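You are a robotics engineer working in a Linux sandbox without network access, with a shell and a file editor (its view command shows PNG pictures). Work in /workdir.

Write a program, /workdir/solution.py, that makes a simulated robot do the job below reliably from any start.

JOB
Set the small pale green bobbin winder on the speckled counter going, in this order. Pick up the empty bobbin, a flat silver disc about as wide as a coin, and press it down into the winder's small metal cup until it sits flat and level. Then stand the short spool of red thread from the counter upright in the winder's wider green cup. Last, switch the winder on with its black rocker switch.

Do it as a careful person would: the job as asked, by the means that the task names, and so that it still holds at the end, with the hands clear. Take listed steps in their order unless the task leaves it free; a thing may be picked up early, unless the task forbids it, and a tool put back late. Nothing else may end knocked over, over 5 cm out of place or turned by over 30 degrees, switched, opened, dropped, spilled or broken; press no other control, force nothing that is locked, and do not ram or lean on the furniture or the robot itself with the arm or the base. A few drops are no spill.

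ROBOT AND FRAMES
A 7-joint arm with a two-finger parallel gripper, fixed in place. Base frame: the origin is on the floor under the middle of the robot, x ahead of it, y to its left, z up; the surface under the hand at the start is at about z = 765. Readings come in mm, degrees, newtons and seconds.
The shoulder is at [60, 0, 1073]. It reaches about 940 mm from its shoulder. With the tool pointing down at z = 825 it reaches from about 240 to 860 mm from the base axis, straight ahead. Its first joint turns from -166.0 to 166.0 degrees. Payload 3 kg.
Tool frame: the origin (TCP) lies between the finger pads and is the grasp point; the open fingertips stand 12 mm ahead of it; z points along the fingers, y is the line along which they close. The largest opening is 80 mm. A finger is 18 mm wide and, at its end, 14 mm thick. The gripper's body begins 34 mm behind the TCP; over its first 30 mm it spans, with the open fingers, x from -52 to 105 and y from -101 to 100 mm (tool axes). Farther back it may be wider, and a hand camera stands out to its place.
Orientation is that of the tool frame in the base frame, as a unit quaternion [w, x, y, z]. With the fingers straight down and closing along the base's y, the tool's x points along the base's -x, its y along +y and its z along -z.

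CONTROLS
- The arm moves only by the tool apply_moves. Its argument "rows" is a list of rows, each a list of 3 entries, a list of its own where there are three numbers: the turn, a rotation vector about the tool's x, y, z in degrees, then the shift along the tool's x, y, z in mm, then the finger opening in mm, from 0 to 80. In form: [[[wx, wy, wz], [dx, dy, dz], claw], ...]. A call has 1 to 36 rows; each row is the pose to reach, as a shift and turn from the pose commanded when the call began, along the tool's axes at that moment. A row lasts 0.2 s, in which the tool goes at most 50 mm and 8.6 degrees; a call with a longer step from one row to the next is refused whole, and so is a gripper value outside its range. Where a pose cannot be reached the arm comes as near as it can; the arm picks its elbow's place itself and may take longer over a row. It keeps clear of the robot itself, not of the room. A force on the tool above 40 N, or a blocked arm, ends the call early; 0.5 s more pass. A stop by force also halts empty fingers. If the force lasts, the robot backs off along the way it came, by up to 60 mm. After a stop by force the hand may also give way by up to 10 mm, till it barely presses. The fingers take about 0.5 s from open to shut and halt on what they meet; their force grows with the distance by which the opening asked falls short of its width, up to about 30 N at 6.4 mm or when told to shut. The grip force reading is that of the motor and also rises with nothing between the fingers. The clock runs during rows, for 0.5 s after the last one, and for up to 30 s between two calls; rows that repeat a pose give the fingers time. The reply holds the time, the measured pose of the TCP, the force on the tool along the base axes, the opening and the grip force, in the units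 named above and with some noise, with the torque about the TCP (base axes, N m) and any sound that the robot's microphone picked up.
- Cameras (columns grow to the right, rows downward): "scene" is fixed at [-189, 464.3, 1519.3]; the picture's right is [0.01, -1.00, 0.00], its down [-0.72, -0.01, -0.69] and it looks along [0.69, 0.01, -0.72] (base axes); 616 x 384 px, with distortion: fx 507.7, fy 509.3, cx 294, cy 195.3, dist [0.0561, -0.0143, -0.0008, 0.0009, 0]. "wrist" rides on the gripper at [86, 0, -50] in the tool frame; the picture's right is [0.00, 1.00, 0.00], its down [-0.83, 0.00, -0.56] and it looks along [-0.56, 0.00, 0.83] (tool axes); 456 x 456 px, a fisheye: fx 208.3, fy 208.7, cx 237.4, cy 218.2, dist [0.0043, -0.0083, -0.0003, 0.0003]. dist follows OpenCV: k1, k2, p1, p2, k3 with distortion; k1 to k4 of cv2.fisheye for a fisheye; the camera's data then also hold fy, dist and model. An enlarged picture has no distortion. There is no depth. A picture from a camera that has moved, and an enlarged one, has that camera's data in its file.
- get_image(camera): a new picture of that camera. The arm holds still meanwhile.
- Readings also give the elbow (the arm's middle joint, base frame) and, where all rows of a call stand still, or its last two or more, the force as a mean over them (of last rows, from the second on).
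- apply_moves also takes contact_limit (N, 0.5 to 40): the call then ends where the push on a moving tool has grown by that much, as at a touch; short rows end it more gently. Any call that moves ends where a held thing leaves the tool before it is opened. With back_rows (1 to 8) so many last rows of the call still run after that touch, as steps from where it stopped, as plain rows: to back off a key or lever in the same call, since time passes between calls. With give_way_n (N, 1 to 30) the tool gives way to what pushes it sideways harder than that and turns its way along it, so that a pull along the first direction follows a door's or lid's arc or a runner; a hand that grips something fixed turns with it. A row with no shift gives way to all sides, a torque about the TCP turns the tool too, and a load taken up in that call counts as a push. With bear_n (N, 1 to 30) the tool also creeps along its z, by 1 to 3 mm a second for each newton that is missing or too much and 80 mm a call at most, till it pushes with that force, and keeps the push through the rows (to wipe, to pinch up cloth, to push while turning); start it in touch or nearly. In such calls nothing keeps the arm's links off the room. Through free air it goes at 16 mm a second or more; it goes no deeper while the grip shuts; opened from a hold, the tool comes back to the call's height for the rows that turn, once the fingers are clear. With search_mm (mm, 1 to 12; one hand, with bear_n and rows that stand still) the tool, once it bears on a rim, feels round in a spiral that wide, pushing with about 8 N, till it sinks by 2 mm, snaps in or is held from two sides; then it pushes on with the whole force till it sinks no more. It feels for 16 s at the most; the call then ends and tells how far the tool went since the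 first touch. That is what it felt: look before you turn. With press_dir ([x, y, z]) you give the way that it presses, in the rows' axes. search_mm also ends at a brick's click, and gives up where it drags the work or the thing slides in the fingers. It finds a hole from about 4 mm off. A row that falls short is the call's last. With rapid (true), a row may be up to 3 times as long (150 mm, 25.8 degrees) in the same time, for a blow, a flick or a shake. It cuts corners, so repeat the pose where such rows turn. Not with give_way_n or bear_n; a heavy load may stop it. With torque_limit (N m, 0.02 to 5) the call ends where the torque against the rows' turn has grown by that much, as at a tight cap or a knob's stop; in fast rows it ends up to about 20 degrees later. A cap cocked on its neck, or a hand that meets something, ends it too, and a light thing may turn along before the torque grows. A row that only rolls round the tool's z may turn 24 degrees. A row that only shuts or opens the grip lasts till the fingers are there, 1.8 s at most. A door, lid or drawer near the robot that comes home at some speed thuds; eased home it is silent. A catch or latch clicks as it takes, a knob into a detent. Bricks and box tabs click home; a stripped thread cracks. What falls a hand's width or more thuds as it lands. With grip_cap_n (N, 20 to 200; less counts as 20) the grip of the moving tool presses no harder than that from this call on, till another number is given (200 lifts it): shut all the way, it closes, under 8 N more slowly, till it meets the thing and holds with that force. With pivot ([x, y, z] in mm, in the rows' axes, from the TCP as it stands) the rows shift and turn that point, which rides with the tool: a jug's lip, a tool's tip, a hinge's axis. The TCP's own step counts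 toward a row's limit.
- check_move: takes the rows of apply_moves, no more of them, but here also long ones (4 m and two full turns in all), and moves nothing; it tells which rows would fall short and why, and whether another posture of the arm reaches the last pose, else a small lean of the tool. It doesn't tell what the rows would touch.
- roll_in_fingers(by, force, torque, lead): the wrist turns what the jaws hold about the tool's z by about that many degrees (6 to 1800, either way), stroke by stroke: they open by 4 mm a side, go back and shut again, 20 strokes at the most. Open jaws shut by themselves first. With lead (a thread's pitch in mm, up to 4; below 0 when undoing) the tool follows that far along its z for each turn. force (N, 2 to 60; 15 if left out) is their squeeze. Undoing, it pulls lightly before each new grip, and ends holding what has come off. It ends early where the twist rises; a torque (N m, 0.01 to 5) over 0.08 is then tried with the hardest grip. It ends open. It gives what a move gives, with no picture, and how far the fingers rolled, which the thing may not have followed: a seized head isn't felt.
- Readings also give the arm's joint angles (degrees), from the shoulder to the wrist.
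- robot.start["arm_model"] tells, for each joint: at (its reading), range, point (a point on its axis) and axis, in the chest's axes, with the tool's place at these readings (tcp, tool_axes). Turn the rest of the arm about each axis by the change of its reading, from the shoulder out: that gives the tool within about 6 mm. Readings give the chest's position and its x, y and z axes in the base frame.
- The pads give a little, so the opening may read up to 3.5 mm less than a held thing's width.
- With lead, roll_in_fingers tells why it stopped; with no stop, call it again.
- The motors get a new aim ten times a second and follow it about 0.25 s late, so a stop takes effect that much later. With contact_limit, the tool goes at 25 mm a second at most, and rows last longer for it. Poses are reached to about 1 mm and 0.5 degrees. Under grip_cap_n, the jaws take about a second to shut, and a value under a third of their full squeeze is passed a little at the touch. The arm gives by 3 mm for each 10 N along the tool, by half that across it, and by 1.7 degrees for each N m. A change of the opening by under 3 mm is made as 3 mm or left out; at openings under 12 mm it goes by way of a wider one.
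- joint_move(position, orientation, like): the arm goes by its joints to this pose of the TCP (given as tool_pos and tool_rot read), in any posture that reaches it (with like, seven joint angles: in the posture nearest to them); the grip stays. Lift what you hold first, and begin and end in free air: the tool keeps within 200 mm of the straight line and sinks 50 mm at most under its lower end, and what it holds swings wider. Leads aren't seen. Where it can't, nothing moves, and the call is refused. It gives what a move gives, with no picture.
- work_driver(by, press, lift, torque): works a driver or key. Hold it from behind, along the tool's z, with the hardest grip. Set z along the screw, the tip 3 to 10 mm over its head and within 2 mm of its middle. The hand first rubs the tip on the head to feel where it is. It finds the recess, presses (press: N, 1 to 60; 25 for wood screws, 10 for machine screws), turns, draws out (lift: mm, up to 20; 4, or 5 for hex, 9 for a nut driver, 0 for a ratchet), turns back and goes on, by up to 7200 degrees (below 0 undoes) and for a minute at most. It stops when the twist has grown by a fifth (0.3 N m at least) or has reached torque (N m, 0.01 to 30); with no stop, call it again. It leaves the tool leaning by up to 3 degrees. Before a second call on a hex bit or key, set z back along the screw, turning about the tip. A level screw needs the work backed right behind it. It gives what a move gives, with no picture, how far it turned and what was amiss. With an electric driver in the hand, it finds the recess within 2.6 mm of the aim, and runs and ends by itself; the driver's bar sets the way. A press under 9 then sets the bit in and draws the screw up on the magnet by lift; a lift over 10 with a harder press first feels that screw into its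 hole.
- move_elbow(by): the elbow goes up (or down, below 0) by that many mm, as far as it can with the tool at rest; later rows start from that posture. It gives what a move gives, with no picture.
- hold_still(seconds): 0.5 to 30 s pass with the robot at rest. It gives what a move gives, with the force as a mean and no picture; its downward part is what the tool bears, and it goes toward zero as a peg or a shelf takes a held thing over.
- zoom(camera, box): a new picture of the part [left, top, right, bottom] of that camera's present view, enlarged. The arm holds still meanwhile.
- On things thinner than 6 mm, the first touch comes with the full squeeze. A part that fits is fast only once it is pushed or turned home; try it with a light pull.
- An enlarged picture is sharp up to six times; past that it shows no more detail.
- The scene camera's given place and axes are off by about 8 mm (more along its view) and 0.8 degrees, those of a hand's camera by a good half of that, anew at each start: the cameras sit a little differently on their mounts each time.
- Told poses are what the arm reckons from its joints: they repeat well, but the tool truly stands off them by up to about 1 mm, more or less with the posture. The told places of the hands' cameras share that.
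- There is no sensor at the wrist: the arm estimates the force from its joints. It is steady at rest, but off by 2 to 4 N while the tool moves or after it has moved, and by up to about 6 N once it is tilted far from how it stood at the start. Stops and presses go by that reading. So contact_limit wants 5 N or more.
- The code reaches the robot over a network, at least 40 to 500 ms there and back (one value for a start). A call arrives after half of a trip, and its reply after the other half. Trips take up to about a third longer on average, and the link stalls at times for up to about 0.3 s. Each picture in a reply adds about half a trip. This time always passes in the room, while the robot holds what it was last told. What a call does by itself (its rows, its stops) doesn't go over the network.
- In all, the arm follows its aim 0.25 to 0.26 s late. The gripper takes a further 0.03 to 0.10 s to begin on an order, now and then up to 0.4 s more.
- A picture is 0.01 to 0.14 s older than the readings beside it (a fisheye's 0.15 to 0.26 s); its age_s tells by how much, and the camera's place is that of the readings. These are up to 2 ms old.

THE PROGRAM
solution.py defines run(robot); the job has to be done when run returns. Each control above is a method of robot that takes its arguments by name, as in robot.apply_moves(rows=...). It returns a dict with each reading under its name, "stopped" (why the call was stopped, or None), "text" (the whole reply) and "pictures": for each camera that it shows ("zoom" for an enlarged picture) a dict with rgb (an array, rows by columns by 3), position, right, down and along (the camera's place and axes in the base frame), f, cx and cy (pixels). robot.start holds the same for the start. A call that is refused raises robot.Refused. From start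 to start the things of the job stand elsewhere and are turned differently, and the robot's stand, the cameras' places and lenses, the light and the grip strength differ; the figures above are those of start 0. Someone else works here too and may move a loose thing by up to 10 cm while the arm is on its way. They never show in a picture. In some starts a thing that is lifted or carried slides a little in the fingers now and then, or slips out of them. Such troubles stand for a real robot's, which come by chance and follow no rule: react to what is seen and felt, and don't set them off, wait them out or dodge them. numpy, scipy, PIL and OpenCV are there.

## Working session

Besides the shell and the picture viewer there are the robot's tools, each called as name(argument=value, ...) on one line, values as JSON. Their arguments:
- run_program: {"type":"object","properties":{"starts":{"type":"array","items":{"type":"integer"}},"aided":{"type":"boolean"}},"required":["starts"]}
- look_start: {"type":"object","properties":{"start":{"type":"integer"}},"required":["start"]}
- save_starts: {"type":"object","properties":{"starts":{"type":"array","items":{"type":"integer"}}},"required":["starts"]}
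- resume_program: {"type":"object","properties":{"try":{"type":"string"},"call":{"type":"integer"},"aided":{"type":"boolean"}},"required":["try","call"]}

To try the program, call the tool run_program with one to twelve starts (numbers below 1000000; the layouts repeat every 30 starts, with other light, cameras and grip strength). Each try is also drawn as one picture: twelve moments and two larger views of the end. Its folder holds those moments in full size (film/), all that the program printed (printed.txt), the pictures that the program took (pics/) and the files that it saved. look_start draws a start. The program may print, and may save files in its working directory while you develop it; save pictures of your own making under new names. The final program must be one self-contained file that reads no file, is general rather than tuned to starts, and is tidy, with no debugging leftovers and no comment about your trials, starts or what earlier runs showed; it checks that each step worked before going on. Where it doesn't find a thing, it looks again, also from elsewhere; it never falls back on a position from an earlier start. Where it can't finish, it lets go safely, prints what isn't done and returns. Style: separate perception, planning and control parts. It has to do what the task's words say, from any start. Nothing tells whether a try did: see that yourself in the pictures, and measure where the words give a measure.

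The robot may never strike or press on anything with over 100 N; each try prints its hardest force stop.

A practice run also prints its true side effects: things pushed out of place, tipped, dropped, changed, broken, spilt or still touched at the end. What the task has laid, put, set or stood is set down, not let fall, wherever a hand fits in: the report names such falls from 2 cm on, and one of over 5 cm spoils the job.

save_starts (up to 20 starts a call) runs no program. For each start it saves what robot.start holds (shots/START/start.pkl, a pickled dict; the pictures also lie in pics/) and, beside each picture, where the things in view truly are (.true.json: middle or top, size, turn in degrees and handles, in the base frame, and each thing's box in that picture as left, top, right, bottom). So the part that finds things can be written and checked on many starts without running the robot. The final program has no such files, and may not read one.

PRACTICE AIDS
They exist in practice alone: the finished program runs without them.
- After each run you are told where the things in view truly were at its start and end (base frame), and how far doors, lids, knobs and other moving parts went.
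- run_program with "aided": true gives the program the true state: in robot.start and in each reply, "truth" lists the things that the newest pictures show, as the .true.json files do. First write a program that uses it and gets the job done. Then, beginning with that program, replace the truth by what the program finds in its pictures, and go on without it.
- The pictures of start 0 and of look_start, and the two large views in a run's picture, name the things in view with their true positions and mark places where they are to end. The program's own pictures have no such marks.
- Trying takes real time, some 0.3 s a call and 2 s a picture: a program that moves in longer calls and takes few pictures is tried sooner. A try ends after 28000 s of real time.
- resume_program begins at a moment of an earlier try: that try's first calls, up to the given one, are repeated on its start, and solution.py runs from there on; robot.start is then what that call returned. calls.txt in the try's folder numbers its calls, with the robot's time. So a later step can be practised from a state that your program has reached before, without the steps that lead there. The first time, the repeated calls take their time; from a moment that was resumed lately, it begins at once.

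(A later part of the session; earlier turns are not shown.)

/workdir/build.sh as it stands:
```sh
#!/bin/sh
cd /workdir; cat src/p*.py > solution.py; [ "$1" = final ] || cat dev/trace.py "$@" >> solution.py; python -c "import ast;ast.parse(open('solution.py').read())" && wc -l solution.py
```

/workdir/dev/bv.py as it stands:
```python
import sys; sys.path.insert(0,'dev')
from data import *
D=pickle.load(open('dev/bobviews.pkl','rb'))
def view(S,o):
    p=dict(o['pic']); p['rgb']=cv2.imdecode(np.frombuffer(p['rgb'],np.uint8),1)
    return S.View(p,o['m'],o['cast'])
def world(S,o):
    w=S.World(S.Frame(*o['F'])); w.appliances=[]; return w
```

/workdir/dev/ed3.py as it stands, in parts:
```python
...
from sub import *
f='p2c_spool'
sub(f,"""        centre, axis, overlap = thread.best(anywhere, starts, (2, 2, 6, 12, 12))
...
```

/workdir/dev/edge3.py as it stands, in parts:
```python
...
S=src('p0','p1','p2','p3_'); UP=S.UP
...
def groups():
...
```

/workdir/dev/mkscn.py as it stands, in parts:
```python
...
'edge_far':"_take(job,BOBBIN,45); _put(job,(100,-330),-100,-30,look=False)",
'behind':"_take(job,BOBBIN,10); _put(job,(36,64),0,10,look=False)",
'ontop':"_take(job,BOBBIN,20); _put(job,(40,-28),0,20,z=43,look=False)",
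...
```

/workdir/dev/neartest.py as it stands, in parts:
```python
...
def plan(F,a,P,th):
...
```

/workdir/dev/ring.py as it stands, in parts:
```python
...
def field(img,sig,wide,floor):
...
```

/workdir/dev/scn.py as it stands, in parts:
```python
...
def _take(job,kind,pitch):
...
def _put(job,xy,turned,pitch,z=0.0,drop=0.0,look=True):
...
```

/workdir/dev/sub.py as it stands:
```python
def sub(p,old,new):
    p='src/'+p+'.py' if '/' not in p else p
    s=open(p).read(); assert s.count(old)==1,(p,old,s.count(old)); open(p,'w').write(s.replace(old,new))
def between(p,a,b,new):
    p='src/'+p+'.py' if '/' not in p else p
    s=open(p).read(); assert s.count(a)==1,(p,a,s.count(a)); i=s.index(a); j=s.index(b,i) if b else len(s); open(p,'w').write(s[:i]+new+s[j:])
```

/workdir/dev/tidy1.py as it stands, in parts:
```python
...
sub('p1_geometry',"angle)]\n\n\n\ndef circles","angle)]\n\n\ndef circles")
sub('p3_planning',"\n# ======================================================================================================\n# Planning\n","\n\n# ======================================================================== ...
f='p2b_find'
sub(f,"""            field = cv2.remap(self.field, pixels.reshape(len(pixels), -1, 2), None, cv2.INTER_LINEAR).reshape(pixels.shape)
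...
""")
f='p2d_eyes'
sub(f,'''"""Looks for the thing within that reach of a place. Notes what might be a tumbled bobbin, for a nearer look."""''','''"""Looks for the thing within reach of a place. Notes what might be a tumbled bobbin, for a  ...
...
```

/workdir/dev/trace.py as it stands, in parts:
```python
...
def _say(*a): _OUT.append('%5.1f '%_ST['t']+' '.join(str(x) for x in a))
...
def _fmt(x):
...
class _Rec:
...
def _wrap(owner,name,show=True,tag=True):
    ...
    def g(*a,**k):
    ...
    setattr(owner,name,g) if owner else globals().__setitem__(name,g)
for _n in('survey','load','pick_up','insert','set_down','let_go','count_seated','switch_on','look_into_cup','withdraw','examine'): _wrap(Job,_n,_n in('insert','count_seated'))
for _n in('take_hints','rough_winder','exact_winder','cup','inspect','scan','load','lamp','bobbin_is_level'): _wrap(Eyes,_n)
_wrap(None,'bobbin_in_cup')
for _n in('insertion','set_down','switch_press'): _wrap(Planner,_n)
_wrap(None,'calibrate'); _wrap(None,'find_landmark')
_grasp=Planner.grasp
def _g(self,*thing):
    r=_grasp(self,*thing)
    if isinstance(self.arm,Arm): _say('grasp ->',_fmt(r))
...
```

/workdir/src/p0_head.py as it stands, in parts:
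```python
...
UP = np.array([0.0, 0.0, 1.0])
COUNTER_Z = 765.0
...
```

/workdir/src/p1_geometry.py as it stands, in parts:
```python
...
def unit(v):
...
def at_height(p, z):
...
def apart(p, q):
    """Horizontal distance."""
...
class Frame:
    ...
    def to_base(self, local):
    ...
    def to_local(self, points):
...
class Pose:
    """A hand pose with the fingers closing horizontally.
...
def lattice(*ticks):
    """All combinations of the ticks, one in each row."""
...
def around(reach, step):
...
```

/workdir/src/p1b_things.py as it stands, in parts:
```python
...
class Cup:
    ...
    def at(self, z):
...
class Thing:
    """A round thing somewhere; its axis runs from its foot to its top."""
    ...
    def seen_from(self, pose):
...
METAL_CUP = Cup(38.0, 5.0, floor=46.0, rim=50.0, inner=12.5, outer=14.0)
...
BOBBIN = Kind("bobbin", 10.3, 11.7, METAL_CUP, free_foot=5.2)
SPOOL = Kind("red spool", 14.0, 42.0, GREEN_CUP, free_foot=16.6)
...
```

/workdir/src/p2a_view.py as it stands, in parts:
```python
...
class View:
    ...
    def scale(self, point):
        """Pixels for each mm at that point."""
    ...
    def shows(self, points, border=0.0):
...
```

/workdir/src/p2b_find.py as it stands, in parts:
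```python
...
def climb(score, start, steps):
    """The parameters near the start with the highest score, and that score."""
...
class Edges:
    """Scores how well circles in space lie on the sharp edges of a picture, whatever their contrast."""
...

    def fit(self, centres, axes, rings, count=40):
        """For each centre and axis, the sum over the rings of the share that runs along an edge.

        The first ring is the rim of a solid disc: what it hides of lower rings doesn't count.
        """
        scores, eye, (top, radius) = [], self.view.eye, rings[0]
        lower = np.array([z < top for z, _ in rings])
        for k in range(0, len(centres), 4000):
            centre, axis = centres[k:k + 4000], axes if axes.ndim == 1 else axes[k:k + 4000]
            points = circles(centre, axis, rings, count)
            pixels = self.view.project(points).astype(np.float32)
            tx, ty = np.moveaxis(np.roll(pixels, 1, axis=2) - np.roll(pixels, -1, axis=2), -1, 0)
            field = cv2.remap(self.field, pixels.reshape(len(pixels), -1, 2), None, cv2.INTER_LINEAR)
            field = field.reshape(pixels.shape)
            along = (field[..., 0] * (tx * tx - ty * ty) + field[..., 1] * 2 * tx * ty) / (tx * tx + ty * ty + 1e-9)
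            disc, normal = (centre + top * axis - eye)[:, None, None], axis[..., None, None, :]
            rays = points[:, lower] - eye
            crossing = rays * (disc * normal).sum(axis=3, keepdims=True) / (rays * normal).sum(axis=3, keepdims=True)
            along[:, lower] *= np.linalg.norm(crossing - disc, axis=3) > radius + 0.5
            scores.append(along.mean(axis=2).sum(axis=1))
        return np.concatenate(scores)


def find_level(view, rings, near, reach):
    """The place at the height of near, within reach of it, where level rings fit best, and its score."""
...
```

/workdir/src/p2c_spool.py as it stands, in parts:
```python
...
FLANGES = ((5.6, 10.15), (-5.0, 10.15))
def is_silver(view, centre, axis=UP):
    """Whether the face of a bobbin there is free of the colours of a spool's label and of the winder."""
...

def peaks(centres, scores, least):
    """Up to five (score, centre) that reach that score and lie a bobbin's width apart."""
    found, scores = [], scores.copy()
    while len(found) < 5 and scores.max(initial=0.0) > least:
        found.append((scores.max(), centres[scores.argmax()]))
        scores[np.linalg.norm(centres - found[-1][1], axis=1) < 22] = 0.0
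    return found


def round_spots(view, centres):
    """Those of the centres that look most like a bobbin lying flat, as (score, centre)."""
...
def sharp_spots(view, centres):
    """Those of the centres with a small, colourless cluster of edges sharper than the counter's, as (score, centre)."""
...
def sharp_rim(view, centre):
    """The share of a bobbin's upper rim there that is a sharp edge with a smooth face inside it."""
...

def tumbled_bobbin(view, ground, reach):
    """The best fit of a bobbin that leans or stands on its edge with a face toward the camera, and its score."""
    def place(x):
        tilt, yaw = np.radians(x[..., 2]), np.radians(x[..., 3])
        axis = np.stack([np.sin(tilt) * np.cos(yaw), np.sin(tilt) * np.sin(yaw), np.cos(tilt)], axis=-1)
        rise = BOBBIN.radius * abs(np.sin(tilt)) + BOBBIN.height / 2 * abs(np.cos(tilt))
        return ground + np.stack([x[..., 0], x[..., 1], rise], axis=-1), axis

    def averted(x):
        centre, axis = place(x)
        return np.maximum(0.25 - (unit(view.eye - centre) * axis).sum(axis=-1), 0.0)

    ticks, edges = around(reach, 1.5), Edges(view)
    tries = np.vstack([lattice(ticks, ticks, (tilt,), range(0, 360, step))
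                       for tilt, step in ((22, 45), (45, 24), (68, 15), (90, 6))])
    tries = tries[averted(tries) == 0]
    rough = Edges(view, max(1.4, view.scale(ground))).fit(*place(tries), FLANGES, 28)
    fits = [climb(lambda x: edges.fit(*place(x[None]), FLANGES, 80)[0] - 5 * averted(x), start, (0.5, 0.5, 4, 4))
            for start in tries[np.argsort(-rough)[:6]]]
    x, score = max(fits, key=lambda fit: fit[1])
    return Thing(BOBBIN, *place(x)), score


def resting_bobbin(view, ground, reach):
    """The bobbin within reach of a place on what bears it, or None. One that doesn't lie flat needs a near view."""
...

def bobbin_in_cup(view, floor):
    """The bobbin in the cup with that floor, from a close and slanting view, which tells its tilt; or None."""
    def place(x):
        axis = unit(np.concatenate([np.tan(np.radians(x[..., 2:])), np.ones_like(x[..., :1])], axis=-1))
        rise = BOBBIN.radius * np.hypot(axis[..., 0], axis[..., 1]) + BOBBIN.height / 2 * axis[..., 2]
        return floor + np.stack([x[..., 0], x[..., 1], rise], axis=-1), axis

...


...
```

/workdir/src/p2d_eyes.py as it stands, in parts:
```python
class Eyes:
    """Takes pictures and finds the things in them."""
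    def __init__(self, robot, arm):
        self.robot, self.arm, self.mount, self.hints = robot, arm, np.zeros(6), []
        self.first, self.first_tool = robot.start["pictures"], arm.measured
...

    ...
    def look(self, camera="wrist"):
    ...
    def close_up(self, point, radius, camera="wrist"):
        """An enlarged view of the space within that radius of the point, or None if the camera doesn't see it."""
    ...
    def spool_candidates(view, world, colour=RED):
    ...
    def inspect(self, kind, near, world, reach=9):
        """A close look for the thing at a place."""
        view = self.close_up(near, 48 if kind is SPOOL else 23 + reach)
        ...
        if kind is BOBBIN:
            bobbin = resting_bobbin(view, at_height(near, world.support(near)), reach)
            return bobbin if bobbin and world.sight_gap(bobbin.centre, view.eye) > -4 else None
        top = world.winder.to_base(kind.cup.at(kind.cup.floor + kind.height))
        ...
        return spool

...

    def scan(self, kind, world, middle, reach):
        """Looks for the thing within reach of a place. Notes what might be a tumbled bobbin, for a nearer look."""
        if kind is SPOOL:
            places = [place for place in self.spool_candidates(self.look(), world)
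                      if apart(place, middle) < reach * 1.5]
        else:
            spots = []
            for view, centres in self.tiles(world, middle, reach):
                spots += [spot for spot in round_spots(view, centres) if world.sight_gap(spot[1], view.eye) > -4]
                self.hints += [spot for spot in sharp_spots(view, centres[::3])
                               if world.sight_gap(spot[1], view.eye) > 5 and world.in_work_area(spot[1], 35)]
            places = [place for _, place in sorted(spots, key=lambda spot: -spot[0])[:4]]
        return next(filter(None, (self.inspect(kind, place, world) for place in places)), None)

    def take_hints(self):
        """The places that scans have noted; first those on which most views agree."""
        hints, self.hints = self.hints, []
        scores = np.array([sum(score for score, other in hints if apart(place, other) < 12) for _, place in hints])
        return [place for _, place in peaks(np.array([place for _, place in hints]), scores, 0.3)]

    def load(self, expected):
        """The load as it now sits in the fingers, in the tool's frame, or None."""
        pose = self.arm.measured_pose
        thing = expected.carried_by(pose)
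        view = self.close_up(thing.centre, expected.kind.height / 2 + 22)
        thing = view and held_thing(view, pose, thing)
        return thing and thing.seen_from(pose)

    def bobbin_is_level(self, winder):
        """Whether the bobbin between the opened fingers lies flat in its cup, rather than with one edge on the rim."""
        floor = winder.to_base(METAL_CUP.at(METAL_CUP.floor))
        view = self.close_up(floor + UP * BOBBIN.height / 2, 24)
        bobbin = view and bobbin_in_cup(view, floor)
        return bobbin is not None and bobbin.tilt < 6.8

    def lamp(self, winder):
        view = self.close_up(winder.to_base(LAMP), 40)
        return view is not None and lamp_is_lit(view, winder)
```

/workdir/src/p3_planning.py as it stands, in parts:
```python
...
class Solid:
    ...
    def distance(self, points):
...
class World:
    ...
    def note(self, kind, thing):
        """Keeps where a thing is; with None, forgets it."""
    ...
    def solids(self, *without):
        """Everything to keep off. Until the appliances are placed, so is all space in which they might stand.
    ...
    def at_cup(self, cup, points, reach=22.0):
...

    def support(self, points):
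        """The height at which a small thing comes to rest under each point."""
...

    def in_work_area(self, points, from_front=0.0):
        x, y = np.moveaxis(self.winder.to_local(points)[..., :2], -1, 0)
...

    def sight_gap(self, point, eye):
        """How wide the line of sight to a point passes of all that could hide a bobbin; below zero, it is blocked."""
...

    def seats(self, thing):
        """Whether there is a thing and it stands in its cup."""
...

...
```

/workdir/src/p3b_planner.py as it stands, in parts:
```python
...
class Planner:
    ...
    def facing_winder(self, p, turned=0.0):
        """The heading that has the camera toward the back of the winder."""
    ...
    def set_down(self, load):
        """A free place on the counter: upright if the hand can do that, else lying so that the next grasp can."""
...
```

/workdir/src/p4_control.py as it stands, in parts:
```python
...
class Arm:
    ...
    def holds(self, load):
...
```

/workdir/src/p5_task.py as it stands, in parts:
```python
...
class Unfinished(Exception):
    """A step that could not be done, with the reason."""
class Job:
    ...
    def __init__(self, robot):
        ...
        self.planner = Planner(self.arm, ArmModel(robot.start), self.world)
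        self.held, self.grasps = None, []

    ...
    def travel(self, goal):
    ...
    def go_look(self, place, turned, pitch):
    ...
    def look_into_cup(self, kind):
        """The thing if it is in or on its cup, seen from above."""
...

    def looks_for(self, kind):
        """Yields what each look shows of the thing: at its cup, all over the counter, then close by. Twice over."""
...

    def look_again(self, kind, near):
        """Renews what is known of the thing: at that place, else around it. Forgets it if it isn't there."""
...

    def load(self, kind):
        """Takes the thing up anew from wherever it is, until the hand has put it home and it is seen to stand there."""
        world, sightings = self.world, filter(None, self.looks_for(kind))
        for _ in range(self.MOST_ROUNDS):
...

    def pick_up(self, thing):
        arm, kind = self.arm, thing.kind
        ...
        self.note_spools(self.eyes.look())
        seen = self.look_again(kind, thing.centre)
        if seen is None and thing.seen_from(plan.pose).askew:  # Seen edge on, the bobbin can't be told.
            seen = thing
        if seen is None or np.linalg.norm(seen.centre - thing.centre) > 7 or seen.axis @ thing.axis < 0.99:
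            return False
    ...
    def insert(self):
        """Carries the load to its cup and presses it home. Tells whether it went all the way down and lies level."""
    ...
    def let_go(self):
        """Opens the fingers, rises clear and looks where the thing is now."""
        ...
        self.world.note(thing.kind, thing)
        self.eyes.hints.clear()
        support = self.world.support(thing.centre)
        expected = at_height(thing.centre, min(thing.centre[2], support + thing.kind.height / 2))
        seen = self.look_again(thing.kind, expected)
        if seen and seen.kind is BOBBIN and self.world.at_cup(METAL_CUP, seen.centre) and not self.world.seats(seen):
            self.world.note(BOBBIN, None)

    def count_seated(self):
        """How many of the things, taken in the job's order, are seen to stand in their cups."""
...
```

```bash
cd /workdir && rm -rf old/src_v2b && cp -r src old/src_v2b && cat > /tmp/e1.py <<'EOF'
import sys; sys.path.insert(0,'dev')
from sub import *
sub('p2b_find','''    def fit(self, centres, axes, rings, count=40):
        """For each centre and axis, the sum over the rings of the share that runs along an edge.

        The first ring is the rim of a solid disc: what it hides of lower rings doesn't count.
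        """''','''    def fit(self, centres, axes, rings, count=40, curved=False):
        """For each centre and axis, the sum over the rings of the share that runs along an edge.

        The first ring is the rim of a solid disc: what it hides of lower rings doesn't count.
        With curved, neither does what straight edges would give to a ring that is seen from the side.
        """''')
sub('p2b_find','''            along = (field[..., 0] * (tx * tx - ty * ty) + field[..., 1] * 2 * tx * ty) / (tx * tx + ty * ty + 1e-9)
''','''            course = np.stack([tx * tx - ty * ty, 2 * tx * ty], axis=-1) / (tx * tx + ty * ty + 1e-9)[..., None]
            along = np.einsum("...k,...k", field, course - course.mean(axis=2, keepdims=True) if curved else course)
''')
sub('p2c_spool','''def peaks(centres, scores, least):
    """Up to five (score, centre) that reach that score and lie a bobbin's width apart."""
    found, scores = [], scores.copy()
    while len(found) < 5 and''','''def peaks(centres, scores, least, most=5):
    """The best few (score, centre) that reach that score and lie a bobbin's width apart."""
    found, scores = [], scores.copy()
    while len(found) < most and''')
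between('p2c_spool','def tumbled_bobbin','def bobbin_in_cup','''def flat_bobbin(view, ground, reach):
    """The bobbin lying flat within reach of a place on what bears it, or None."""
    centre, score = find_level(view, FLANGES, ground + UP * BOBBIN.height / 2, reach)
    found = score > 0.55 and score + sharp_rim(view, centre) > 1.4 and is_silver(view, centre)
    return Thing(BOBBIN, centre, UP) if found else None


def tumbled_bobbin(views, ground, reach, tilts=(0, 22, 45, 68, 90)):
    """The bobbin, resting at about one of these tilts, that fits all the views best; and its score for each view."""
    def place(x):
        tilt, yaw = np.radians(x[..., 2]), np.radians(x[..., 3])
        axis = np.stack([np.sin(tilt) * np.cos(yaw), np.sin(tilt) * np.sin(yaw), np.cos(tilt)], axis=-1)
        rise = BOBBIN.radius * abs(np.sin(tilt)) + BOBBIN.height / 2 * abs(np.cos(tilt))
        return ground + np.stack([x[..., 0], x[..., 1], rise], axis=-1), axis

    def score(all_edges, x, count):
        centres, axes = place(x)
        total = 0.0
        for edges in all_edges:
            facing = np.sign(((edges.view.eye - centres) * axes).sum(axis=1, keepdims=True) + 1e-9)
            total += edges.fit(centres, axes * facing, FLANGES, count, curved=True)
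        return total

    ticks, sharp = around(reach, 1.5), [Edges(view) for view in views]
    tries = np.vstack([lattice(ticks, ticks, (tilt,), np.linspace(0, 360, 1 + tilt // 3, endpoint=False))
                       for tilt in tilts])
    rough = score([Edges(view, max(1.4, view.scale(ground))) for view in views], tries, 28)
    fits = [climb(lambda x: score(sharp, x[None], 60)[0], start, (0.5, 0.5, 4, 4))
            for start in tries[np.argsort(-rough)[:len(tilts)]]]
    x, total = max(fits, key=lambda fit: fit[1])
    centre, axis = place(x)
    return Thing(BOBBIN, centre, axis * np.sign(axis[2])), total / max(len(views), 2)


''')
sub('p2d_eyes',"self.robot, self.arm, self.mount, self.hints = robot","self.robot, self.arm, self.mount, self.scanned = robot")
sub('p2d_eyes','"""A close look for the thing at a place."""','"""A close look at a place for the spool, or for the bobbin lying flat."""')
sub('p2d_eyes',"bobbin = resting_bobbin(view,","bobbin = flat_bobbin(view,")
between('p2d_eyes','    def scan(self','    def load(self','''    def scan(self, kind, world, middle, reach):
        """Looks within reach of a place for the spool, or for the bobbin lying flat."""
        if kind is SPOOL:
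            places = [place for place in self.spool_candidates(self.look(), world)
                      if apart(place, middle) < reach * 1.5]
        else:
            tiles = list(self.tiles(world, middle, reach))
            self.scanned += tiles
            spots = [spot for view, centres in tiles for spot in round_spots(view, centres)
                     if world.in_sight(spot[1], view)]
            places = [place for _, place in sorted(spots, key=lambda spot: -spot[0])[:4]]
        return next(filter(None, (self.inspect(kind, place, world) for place in places)), None)

    def take_hints(self, world):
        """The places at which the scans since the last call agree best on a bobbin that stands on its edge."""
        tiles, self.scanned, fits = self.scanned, [], []
        spots = [spot for view, centres in tiles for spot in sharp_spots(view, centres[::3])
                 if world.in_sight(spot[1], view) and world.in_work_area(spot[1], 35)]
        votes = np.array([sum(score for score, other in spots if apart(place, other) < 12) for _, place in spots])
        for _, place in peaks(np.array([place for _, place in spots]), votes, 0.3, 16):
            showing = [view for view, _ in tiles if view.shows(place, 14 * view.scale(place))
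                       and view.scale(place) > 0.7 and world.in_sight(place, view)]
            sharpest = {tuple(view.eye.round()): view for view in sorted(showing, key=lambda view: view.scale(place))}
            if sharpest:
                fits.append(tumbled_bobbin(sharpest.values(), at_height(place, world.support(place)), 7.5, (90,)))
        return [bobbin.centre for bobbin, _ in sorted(fits, key=lambda fit: -fit[1])[:5]]

    @staticmethod
    def bobbin_from_sides(views, near, world):
        """The bobbin near a place, however it rests, or None. The rings of its empty cup are not taken for it."""
        views = [view for view in views if view and world.in_sight(near, view)]
        if not views:
            return None
        bobbin, score = tumbled_bobbin(views, at_height(near, world.support(near)), 12)
        least = 0.78 if world.at_cup(METAL_CUP, bobbin.centre) else 0.42
        return bobbin if score > least and any(is_silver(view, bobbin.centre) for view in views) else None

''')
sub('p2d_eyes',"world.sight_gap(bobbin.centre, view.eye) > -4","world.in_sight(bobbin.centre, view)")
between('p3_planning','    def sight_gap','    def seats','''    def in_sight(self, point, view):
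        """Whether nothing known hides a bobbin at that point from the view."""
        line = np.linspace(point, view.eye, 80)
        return all(solid.distance(line).min() > -4 for solid in self.solids(BOBBIN, "counter", "wall", "cord"))

''')
between('p5_task','    def looks_for','    def look_again','''    def looks_for(self, kind, let_go_at=None):
        """Yields what each look shows of the thing: at its cup, all over the counter, then close by. Twice over."""
        middle, cup = self.world.winder.to_base([(20, -180, 0), kind.cup.at(kind.cup.rim)])
        for _ in range(2):
            seen = self.look_into_cup(kind)
            yield seen if kind is SPOOL else seen and self.examine(seen.centre)
            if kind is BOBBIN and let_go_at is not None:
                yield self.examine(let_go_at)
            for view in self.SEARCH_VIEWS:
                if self.go_look(*view):
                    yield self.eyes.scan(kind, self.world, middle, 300)
            if kind is BOBBIN:
                yield from map(self.examine, [*self.eyes.take_hints(self.world), cup])

    def begin_search(self, kind, let_go_at=None):
        self.eyes.scanned.clear()
        self.sightings = filter(None, self.looks_for(kind, let_go_at))

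    def examine(self, place):
        """Looks for the bobbin at a place from close by and from several sides, which tell how it rests."""
        p, views = at_height(place, max(place[2] + 85, COUNTER_Z + 100)), []
        for turned in (-10, -70, -130, -190):
            if self.travel(Pose(p, self.planner.facing_winder(p, turned))):
                views.append(self.eyes.close_up(place, 38))
        return self.eyes.bobbin_from_sides(views, place, self.world)

''')
sub('p5_task',"self.held, self.grasps = None, []","self.held, self.grasps, self.sightings = None, [], iter(())")
between('p5_task','        world, sightings = self.world, filter','    def pick_up','''        world = self.world
        self.begin_search(kind)
        for _ in range(self.MOST_ROUNDS):
            thing = world.things.get(kind)
            if thing is None or world.bobbin_at_cup(thing):  # One view can't tell the bobbin from its cup's floor.
                thing = next(self.sightings, None)
            if thing is None:
                raise Unfinished(f"the {kind.name} is nowhere in sight where the hand can take it")
            world.note(kind, thing)
            if self.pick_up(thing):
                # How a thing taken askew, or a bobbin from the cup, sits in the fingers isn't known well enough.
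                went_home = not (self.held.askew or world.bobbin_at_cup(thing)) and self.insert()
                if not went_home and self.arm.holds(self.held):
                    self.set_down()
                self.let_go()
                if went_home and world.seats(world.things.get(kind)):
                    return
        raise Unfinished(f"the {kind.name} did not get into its cup")

''')
sub('p5_task','''        seen = self.look_again(kind, thing.centre)
        if seen is None and thing.seen_from(plan.pose).askew:  # Seen edge on, the bobbin can't be told.
            seen = thing
''','''        tumbled = kind is BOBBIN and thing.tilt > 0  # It has just been examined; one view would tell less.
        seen = thing if tumbled else self.look_again(kind, thing.centre)
''')
between('p5_task','        self.eyes.hints.clear()','    def count_seated','''        support = self.world.support(thing.centre)
        expected = at_height(thing.centre, min(thing.centre[2], support + thing.kind.height / 2))
        self.begin_search(thing.kind, expected)
        self.look_again(thing.kind, expected)

''')
sub('p3_planning','''    def support(self, points):''','''    def bobbin_at_cup(self, thing):
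        return thing.kind is BOBBIN and self.at_cup(METAL_CUP, thing.centre)

    def support(self, points):''')
sub('dev/trace.py',"_n in('insert','count_seated'))","_n in('insert','count_seated','examine'))")
sub('dev/trace.py',"_wrap(None,'bobbin_in_cup')","_wrap(None,'bobbin_in_cup')\n_tb0=tumbled_bobbin\ndef tumbled_bobbin(views,*a):\n    r=_tb0(views,*a)\n    if len(a)==2: _say('  joint n%d'%len(views),_fmt(r))\n    return r")
EOF
python /tmp/e1.py && ./build.sh && awk 'length>120' src/*.py; grep -n "sight_gap\|hints" src/*.py
```

```text
1898 solution.py
src/p2d_eyes.py:125:    def take_hints(self, world):
src/p5_task.py:152:                yield from map(self.examine, [*self.eyes.take_hints(self.world), cup])
```

```bash
cd /workdir && cat > /tmp/e2.py <<'EOF'
import sys; sys.path.insert(0,'dev')
from sub import *
between('p2c_spool','def tumbled_bobbin','def bobbin_in_cup','''def tumbled_bobbin(views, grounds, tilts=(0, 22, 45, 68, 90)):
    """The bobbin, resting near one of the places at about one of the tilts, that fits all views best; and its score."""
    def place(x):
        tilt, yaw = np.radians(x[..., 3:4]), np.radians(x[..., 4:])
        axis = np.concatenate([np.sin(tilt) * np.cos(yaw), np.sin(tilt) * np.sin(yaw), np.cos(tilt)], axis=-1)
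        return x[..., :3] + UP * (BOBBIN.radius * abs(np.sin(tilt)) + BOBBIN.height / 2 * abs(np.cos(tilt))), axis

    def score(all_edges, x, count):
        (centres, axes), total = place(x), 0.0
        for edges in all_edges:
            facing = np.sign(((edges.view.eye - centres) * axes).sum(axis=1, keepdims=True) + 1e-9)
            total += edges.fit(centres, axes * facing, FLANGES, count, curved=True)
        return total

    def refined(start):
        return climb(lambda x: score(sharp, x[None], 60)[0] - 0.03 * abs(x[2] - start[2]), start, (0.5, 0.5, 1, 4, 4))

    sharp = [Edges(view) for view in views]
    tries = np.array([(*ground, tilt, yaw) for tilt in tilts
                      for yaw in np.linspace(0, 360, 1 + tilt // 3, endpoint=False) for ground in grounds])
    rough = score([Edges(view, max(1.4, view.scale(grounds[0]))) for view in views], tries, 28)
    x, total = max(map(refined, tries[np.argsort(-rough)[:len(tilts)]]), key=lambda fit: fit[1])
    centre, axis = place(x)
    return Thing(BOBBIN, centre, axis * np.sign(axis[2])), total / max(len(views), 2)


''')
sub('p2d_eyes',"fits.append(tumbled_bobbin(sharpest.values(), at_height(place, world.support(place)), 7.5, (90,)))","fits.append(tumbled_bobbin(sharpest.values(), world.ground_near(place, 7.5), (90,)))")
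sub('p2d_eyes',"tumbled_bobbin(views, at_height(near, world.support(near)), 12)","tumbled_bobbin(views, world.ground_near(near, 13.5))")
sub('p3_planning','''    def in_work_area(self''','''    def ground_near(self, place, reach):
        """Points within reach of a place on which a small thing may rest."""
        points = place + lattice(around(reach, 1.5), around(reach, 1.5), (0,))
        return np.column_stack([points[:, :2], self.support(points)])

    def in_work_area(self''')
sub('dev/trace.py',"if len(a)==2: _say('  joint","if len(a)==1: _say('  joint")
EOF
python /tmp/e2.py && ./build.sh && awk 'length>120' src/*.py; cat > dev/edge6.py <<'EOF'
from edge3 import *
def one(g):
    o=D[g['ks'][0]]; w=world(S,o); vs=[view(S,D[k]) for k in g['ks'][:4]]; t=time.time()
    th,sc=S.tumbled_bobbin(vs,w.ground_near(g['p'],13.5)); b=S.Eyes.bobbin_from_sides(vs,g['p'],w)
    return (bool(w.at_cup(S.METAL_CUP,g['p'])),S.apart(g['p'],o['b'])<15,o['tilt']>80,sc,S.apart(th.centre,o['b']),th.centre[2]-o['b'][2],th.tilt-o['tilt'],b is not None,(time.time()-t)/2)
with Pool(2) as P: R=P.map(one,groups(),1)
np.set_printoptions(suppress=True)
for key in sorted({r[:3] for r in R}):
    X=np.array([r[3:] for r in R if r[:3]==key]); print('cup,true,edge',key,len(X),'min',X.min(0).round(2),'max',X.max(0).round(2),X[:,4].mean())
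EOF
python dev/edge6.py
```

```text
1902 solution.py
cup,true,edge (False, False, True) 14 min [  0.08 186.8   -4.1  -89.4    0.     1.3 ] max [  0.18 318.83   1.86  -0.1    0.     1.45] 0.0
cup,true,edge (False, True, False) 11 min [ 0.73  0.31 -0.83  0.04  1.    0.9 ] max [ 1.2   2.04  2.52 16.62  1.    2.01] 1.0
cup,true,edge (False, True, True) 3 min [ 0.64  0.86  0.24 -4.04  1.    0.76] max [ 0.98  1.    0.67 -0.23  1.    1.9 ] 1.0
cup,true,edge (True, False, False) 5 min [  0.54 115.19  21.91 -52.32   0.     0.93] max [  0.67 334.01  48.84  21.32   0.     1.85] 0.0
cup,true,edge (True, False, True) 2 min [  0.45  74.91  42.01 -85.83   0.     0.95] max [  0.71  89.03  46.85 -52.55   0.     1.94] 0.0
cup,true,edge (True, True, False) 27 min [ 0.75  0.34 -0.18 -1.51  0.    0.87] max [ 1.21  3.12  5.63 29.21  1.    1.41] 0.9629629629629629
```

```bash
cd /workdir && cat > dev/edge7.py <<'EOF'
from edge3 import *
def one(g):
    o=D[g['ks'][0]]; w=world(S,o); vs=[view(S,D[k]) for k in g['ks'][:4]]; t=time.time()
    if not(w.at_cup(S.METAL_CUP,g['p']) and S.apart(g['p'],o['b'])<15): return ''
    th,sc=S.tumbled_bobbin(vs,w.ground_near(g['p'],13.5))
    ang=np.degrees(np.arccos(S.unit(vs[0].eye-g['p'])@S.unit(vs[1].eye-g['p'])))
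    return '%s #%d n%d between %.0f true %s tilt %.0f | %s tilt %.0f sc %.2f\n'%(g['run'],o['i'],len(vs),ang,w.winder.to_local(o['b']).round(1),o['tilt'],w.winder.to_local(th.centre).round(1),th.tilt,sc)
with Pool(2) as P: print(''.join(P.map(one,groups(),1)))
EOF
python dev/edge7.py
```

```text
034_start132 #81 n2 between 29 true [38.7  2.9 54. ] tilt 11 | [39.9  2.7 55.5] tilt 18 sc 0.93
034_start132 #101 n2 between 19 true [40.8  6.4 54. ] tilt 13 | [41.5  6.4 57.2] tilt 12 sc 1.05
034_start132 #146 n2 between 34 true [35.9  7.1 54. ] tilt 13 | [36.9  7.7 56.6] tilt 13 sc 0.95
034_start23 #82 n2 between 23 true [35.9  5.7 54. ] tilt 13 | [36.5  4.3 56.9] tilt 42 sc 0.75
034_start23 #105 n2 between 18 true [38.7  2.9 54. ] tilt 12 | [40.2  2.1 56.5] tilt 20 sc 1.02
034_start26 #68 n2 between 20 true [36.6  6.4 54. ] tilt 12 | [37.9  6.5 55.3] tilt 13 sc 1.14
034_start26 #92 n2 between 36 true [35.9  5.7 52. ] tilt 0 | [36.4  4.7 51.8] tilt 3 sc 1.00
034_start26 #115 n2 between 34 true [38.7  4.3 52. ] tilt 0 | [39.1  4.  52.3] tilt 2 sc 1.05
034_start26 #137 n3 between 27 true [40.1  7.1 54. ] tilt 13 | [41.3  6.6 55.2] tilt 15 sc 0.86
035_start129 #58 n2 between 39 true [40.8  5.  54. ] tilt 13 | [41.2  5.2 55.4] tilt 11 sc 1.12
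035_start129 #93 n2 between 27 true [36.6  6.4 52. ] tilt 0 | [39.4  6.3 54.5] tilt 22 sc 1.00
036_start133 #48 n2 between 29 true [37.3  4.3 52. ] tilt 0 | [37.6  5.6 55.2] tilt 22 sc 1.03
036_start134 #56 n2 between 27 true [37.3  4.3 52. ] tilt 0 | [38.8  5.  55.1] tilt 21 sc 1.16
036_start135 #48 n2 between 28 true [37.3  5.7 52. ] tilt 0 | [36.6  5.9 53.6] tilt 17 sc 1.03
036_start136 #48 n2 between 28 true [38.  5. 52.] tilt 0 | [38.7  3.8 52.4] tilt 3 sc 1.04
036_start137 #51 n2 between 28 true [40.8  5.  52. ] tilt 0 | [41.5  6.  54.2] tilt 0 sc 0.99
036_start138 #50 n2 between 15 true [38.7  5.7 52. ] tilt 0 | [40.4  7.9 57.6] tilt 22 sc 1.07
036_start139 #60 n2 between 27 true [38.7  5.7 52. ] tilt 0 | [40.1  5.9 54.4] tilt 19 sc 1.17
036_start140 #55 n2 between 33 true [38.  5. 52.] tilt 0 | [38.9  3.4 52.5] tilt 5 sc 1.21
038_start150 #49 n2 between 28 true [37.3  5.7 52. ] tilt 0 | [38.7  4.7 54. ] tilt 20 sc 1.17
039_start30 #50 n2 between 22 true [38.  5. 52.] tilt 0 | [38.3  4.9 52.8] tilt 1 sc 1.04
039_start30 #96 n2 between 26 true [35.9  5.7 52. ] tilt 0 | [35.7  5.1 53.6] tilt 6 sc 1.04
039_start33 #57 n2 between 26 true [37.  5. 52.] tilt 0 | [37.4  4.1 52.6] tilt 12 sc 1.09
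039_start52 #48 n2 between 21 true [37.3  7.1 54. ] tilt 13 | [37.4  7.8 54.4] tilt 18 sc 0.97
039_start59 #75 n2 between 28 true [37.3  5.7 52. ] tilt 0 | [36.4  2.7 52.3] tilt 14 sc 1.04
042_start161 #48 n2 between 34 true [38.  5. 52.] tilt 0 | [38.   5.8 54.5] tilt 16 sc 1.15
042_start169 #51 n2 between 27 true [38.  5. 52.] tilt 0 | [37.   2.8 54.1] tilt 22 sc 1.11
```

```bash
cd /workdir && python - <<'EOF'
import sys; sys.path.insert(0,'dev')
from sub import *
sub('dev/mkscn.py',"'behind':","""'edge_wall':"_take(job,BOBBIN,45); _put(job,(25,-75),-20,-30,look=False)",
'edge_cup':"_take(job,BOBBIN,45); _put(job,(38,5),0,-30,z=46)",
'edge_top':"_take(job,BOBBIN,45); _put(job,(40,-25),0,-30,z=43)",
'behind':""")
EOF
python dev/mkscn.py 70:edge_search 71:edge_far 72:rimcup 73:fallcup 74:b25 75:b45 76:b90 77:s45 78:edge_wall 79:edge_cup
```

```text
1983 solution.py
```

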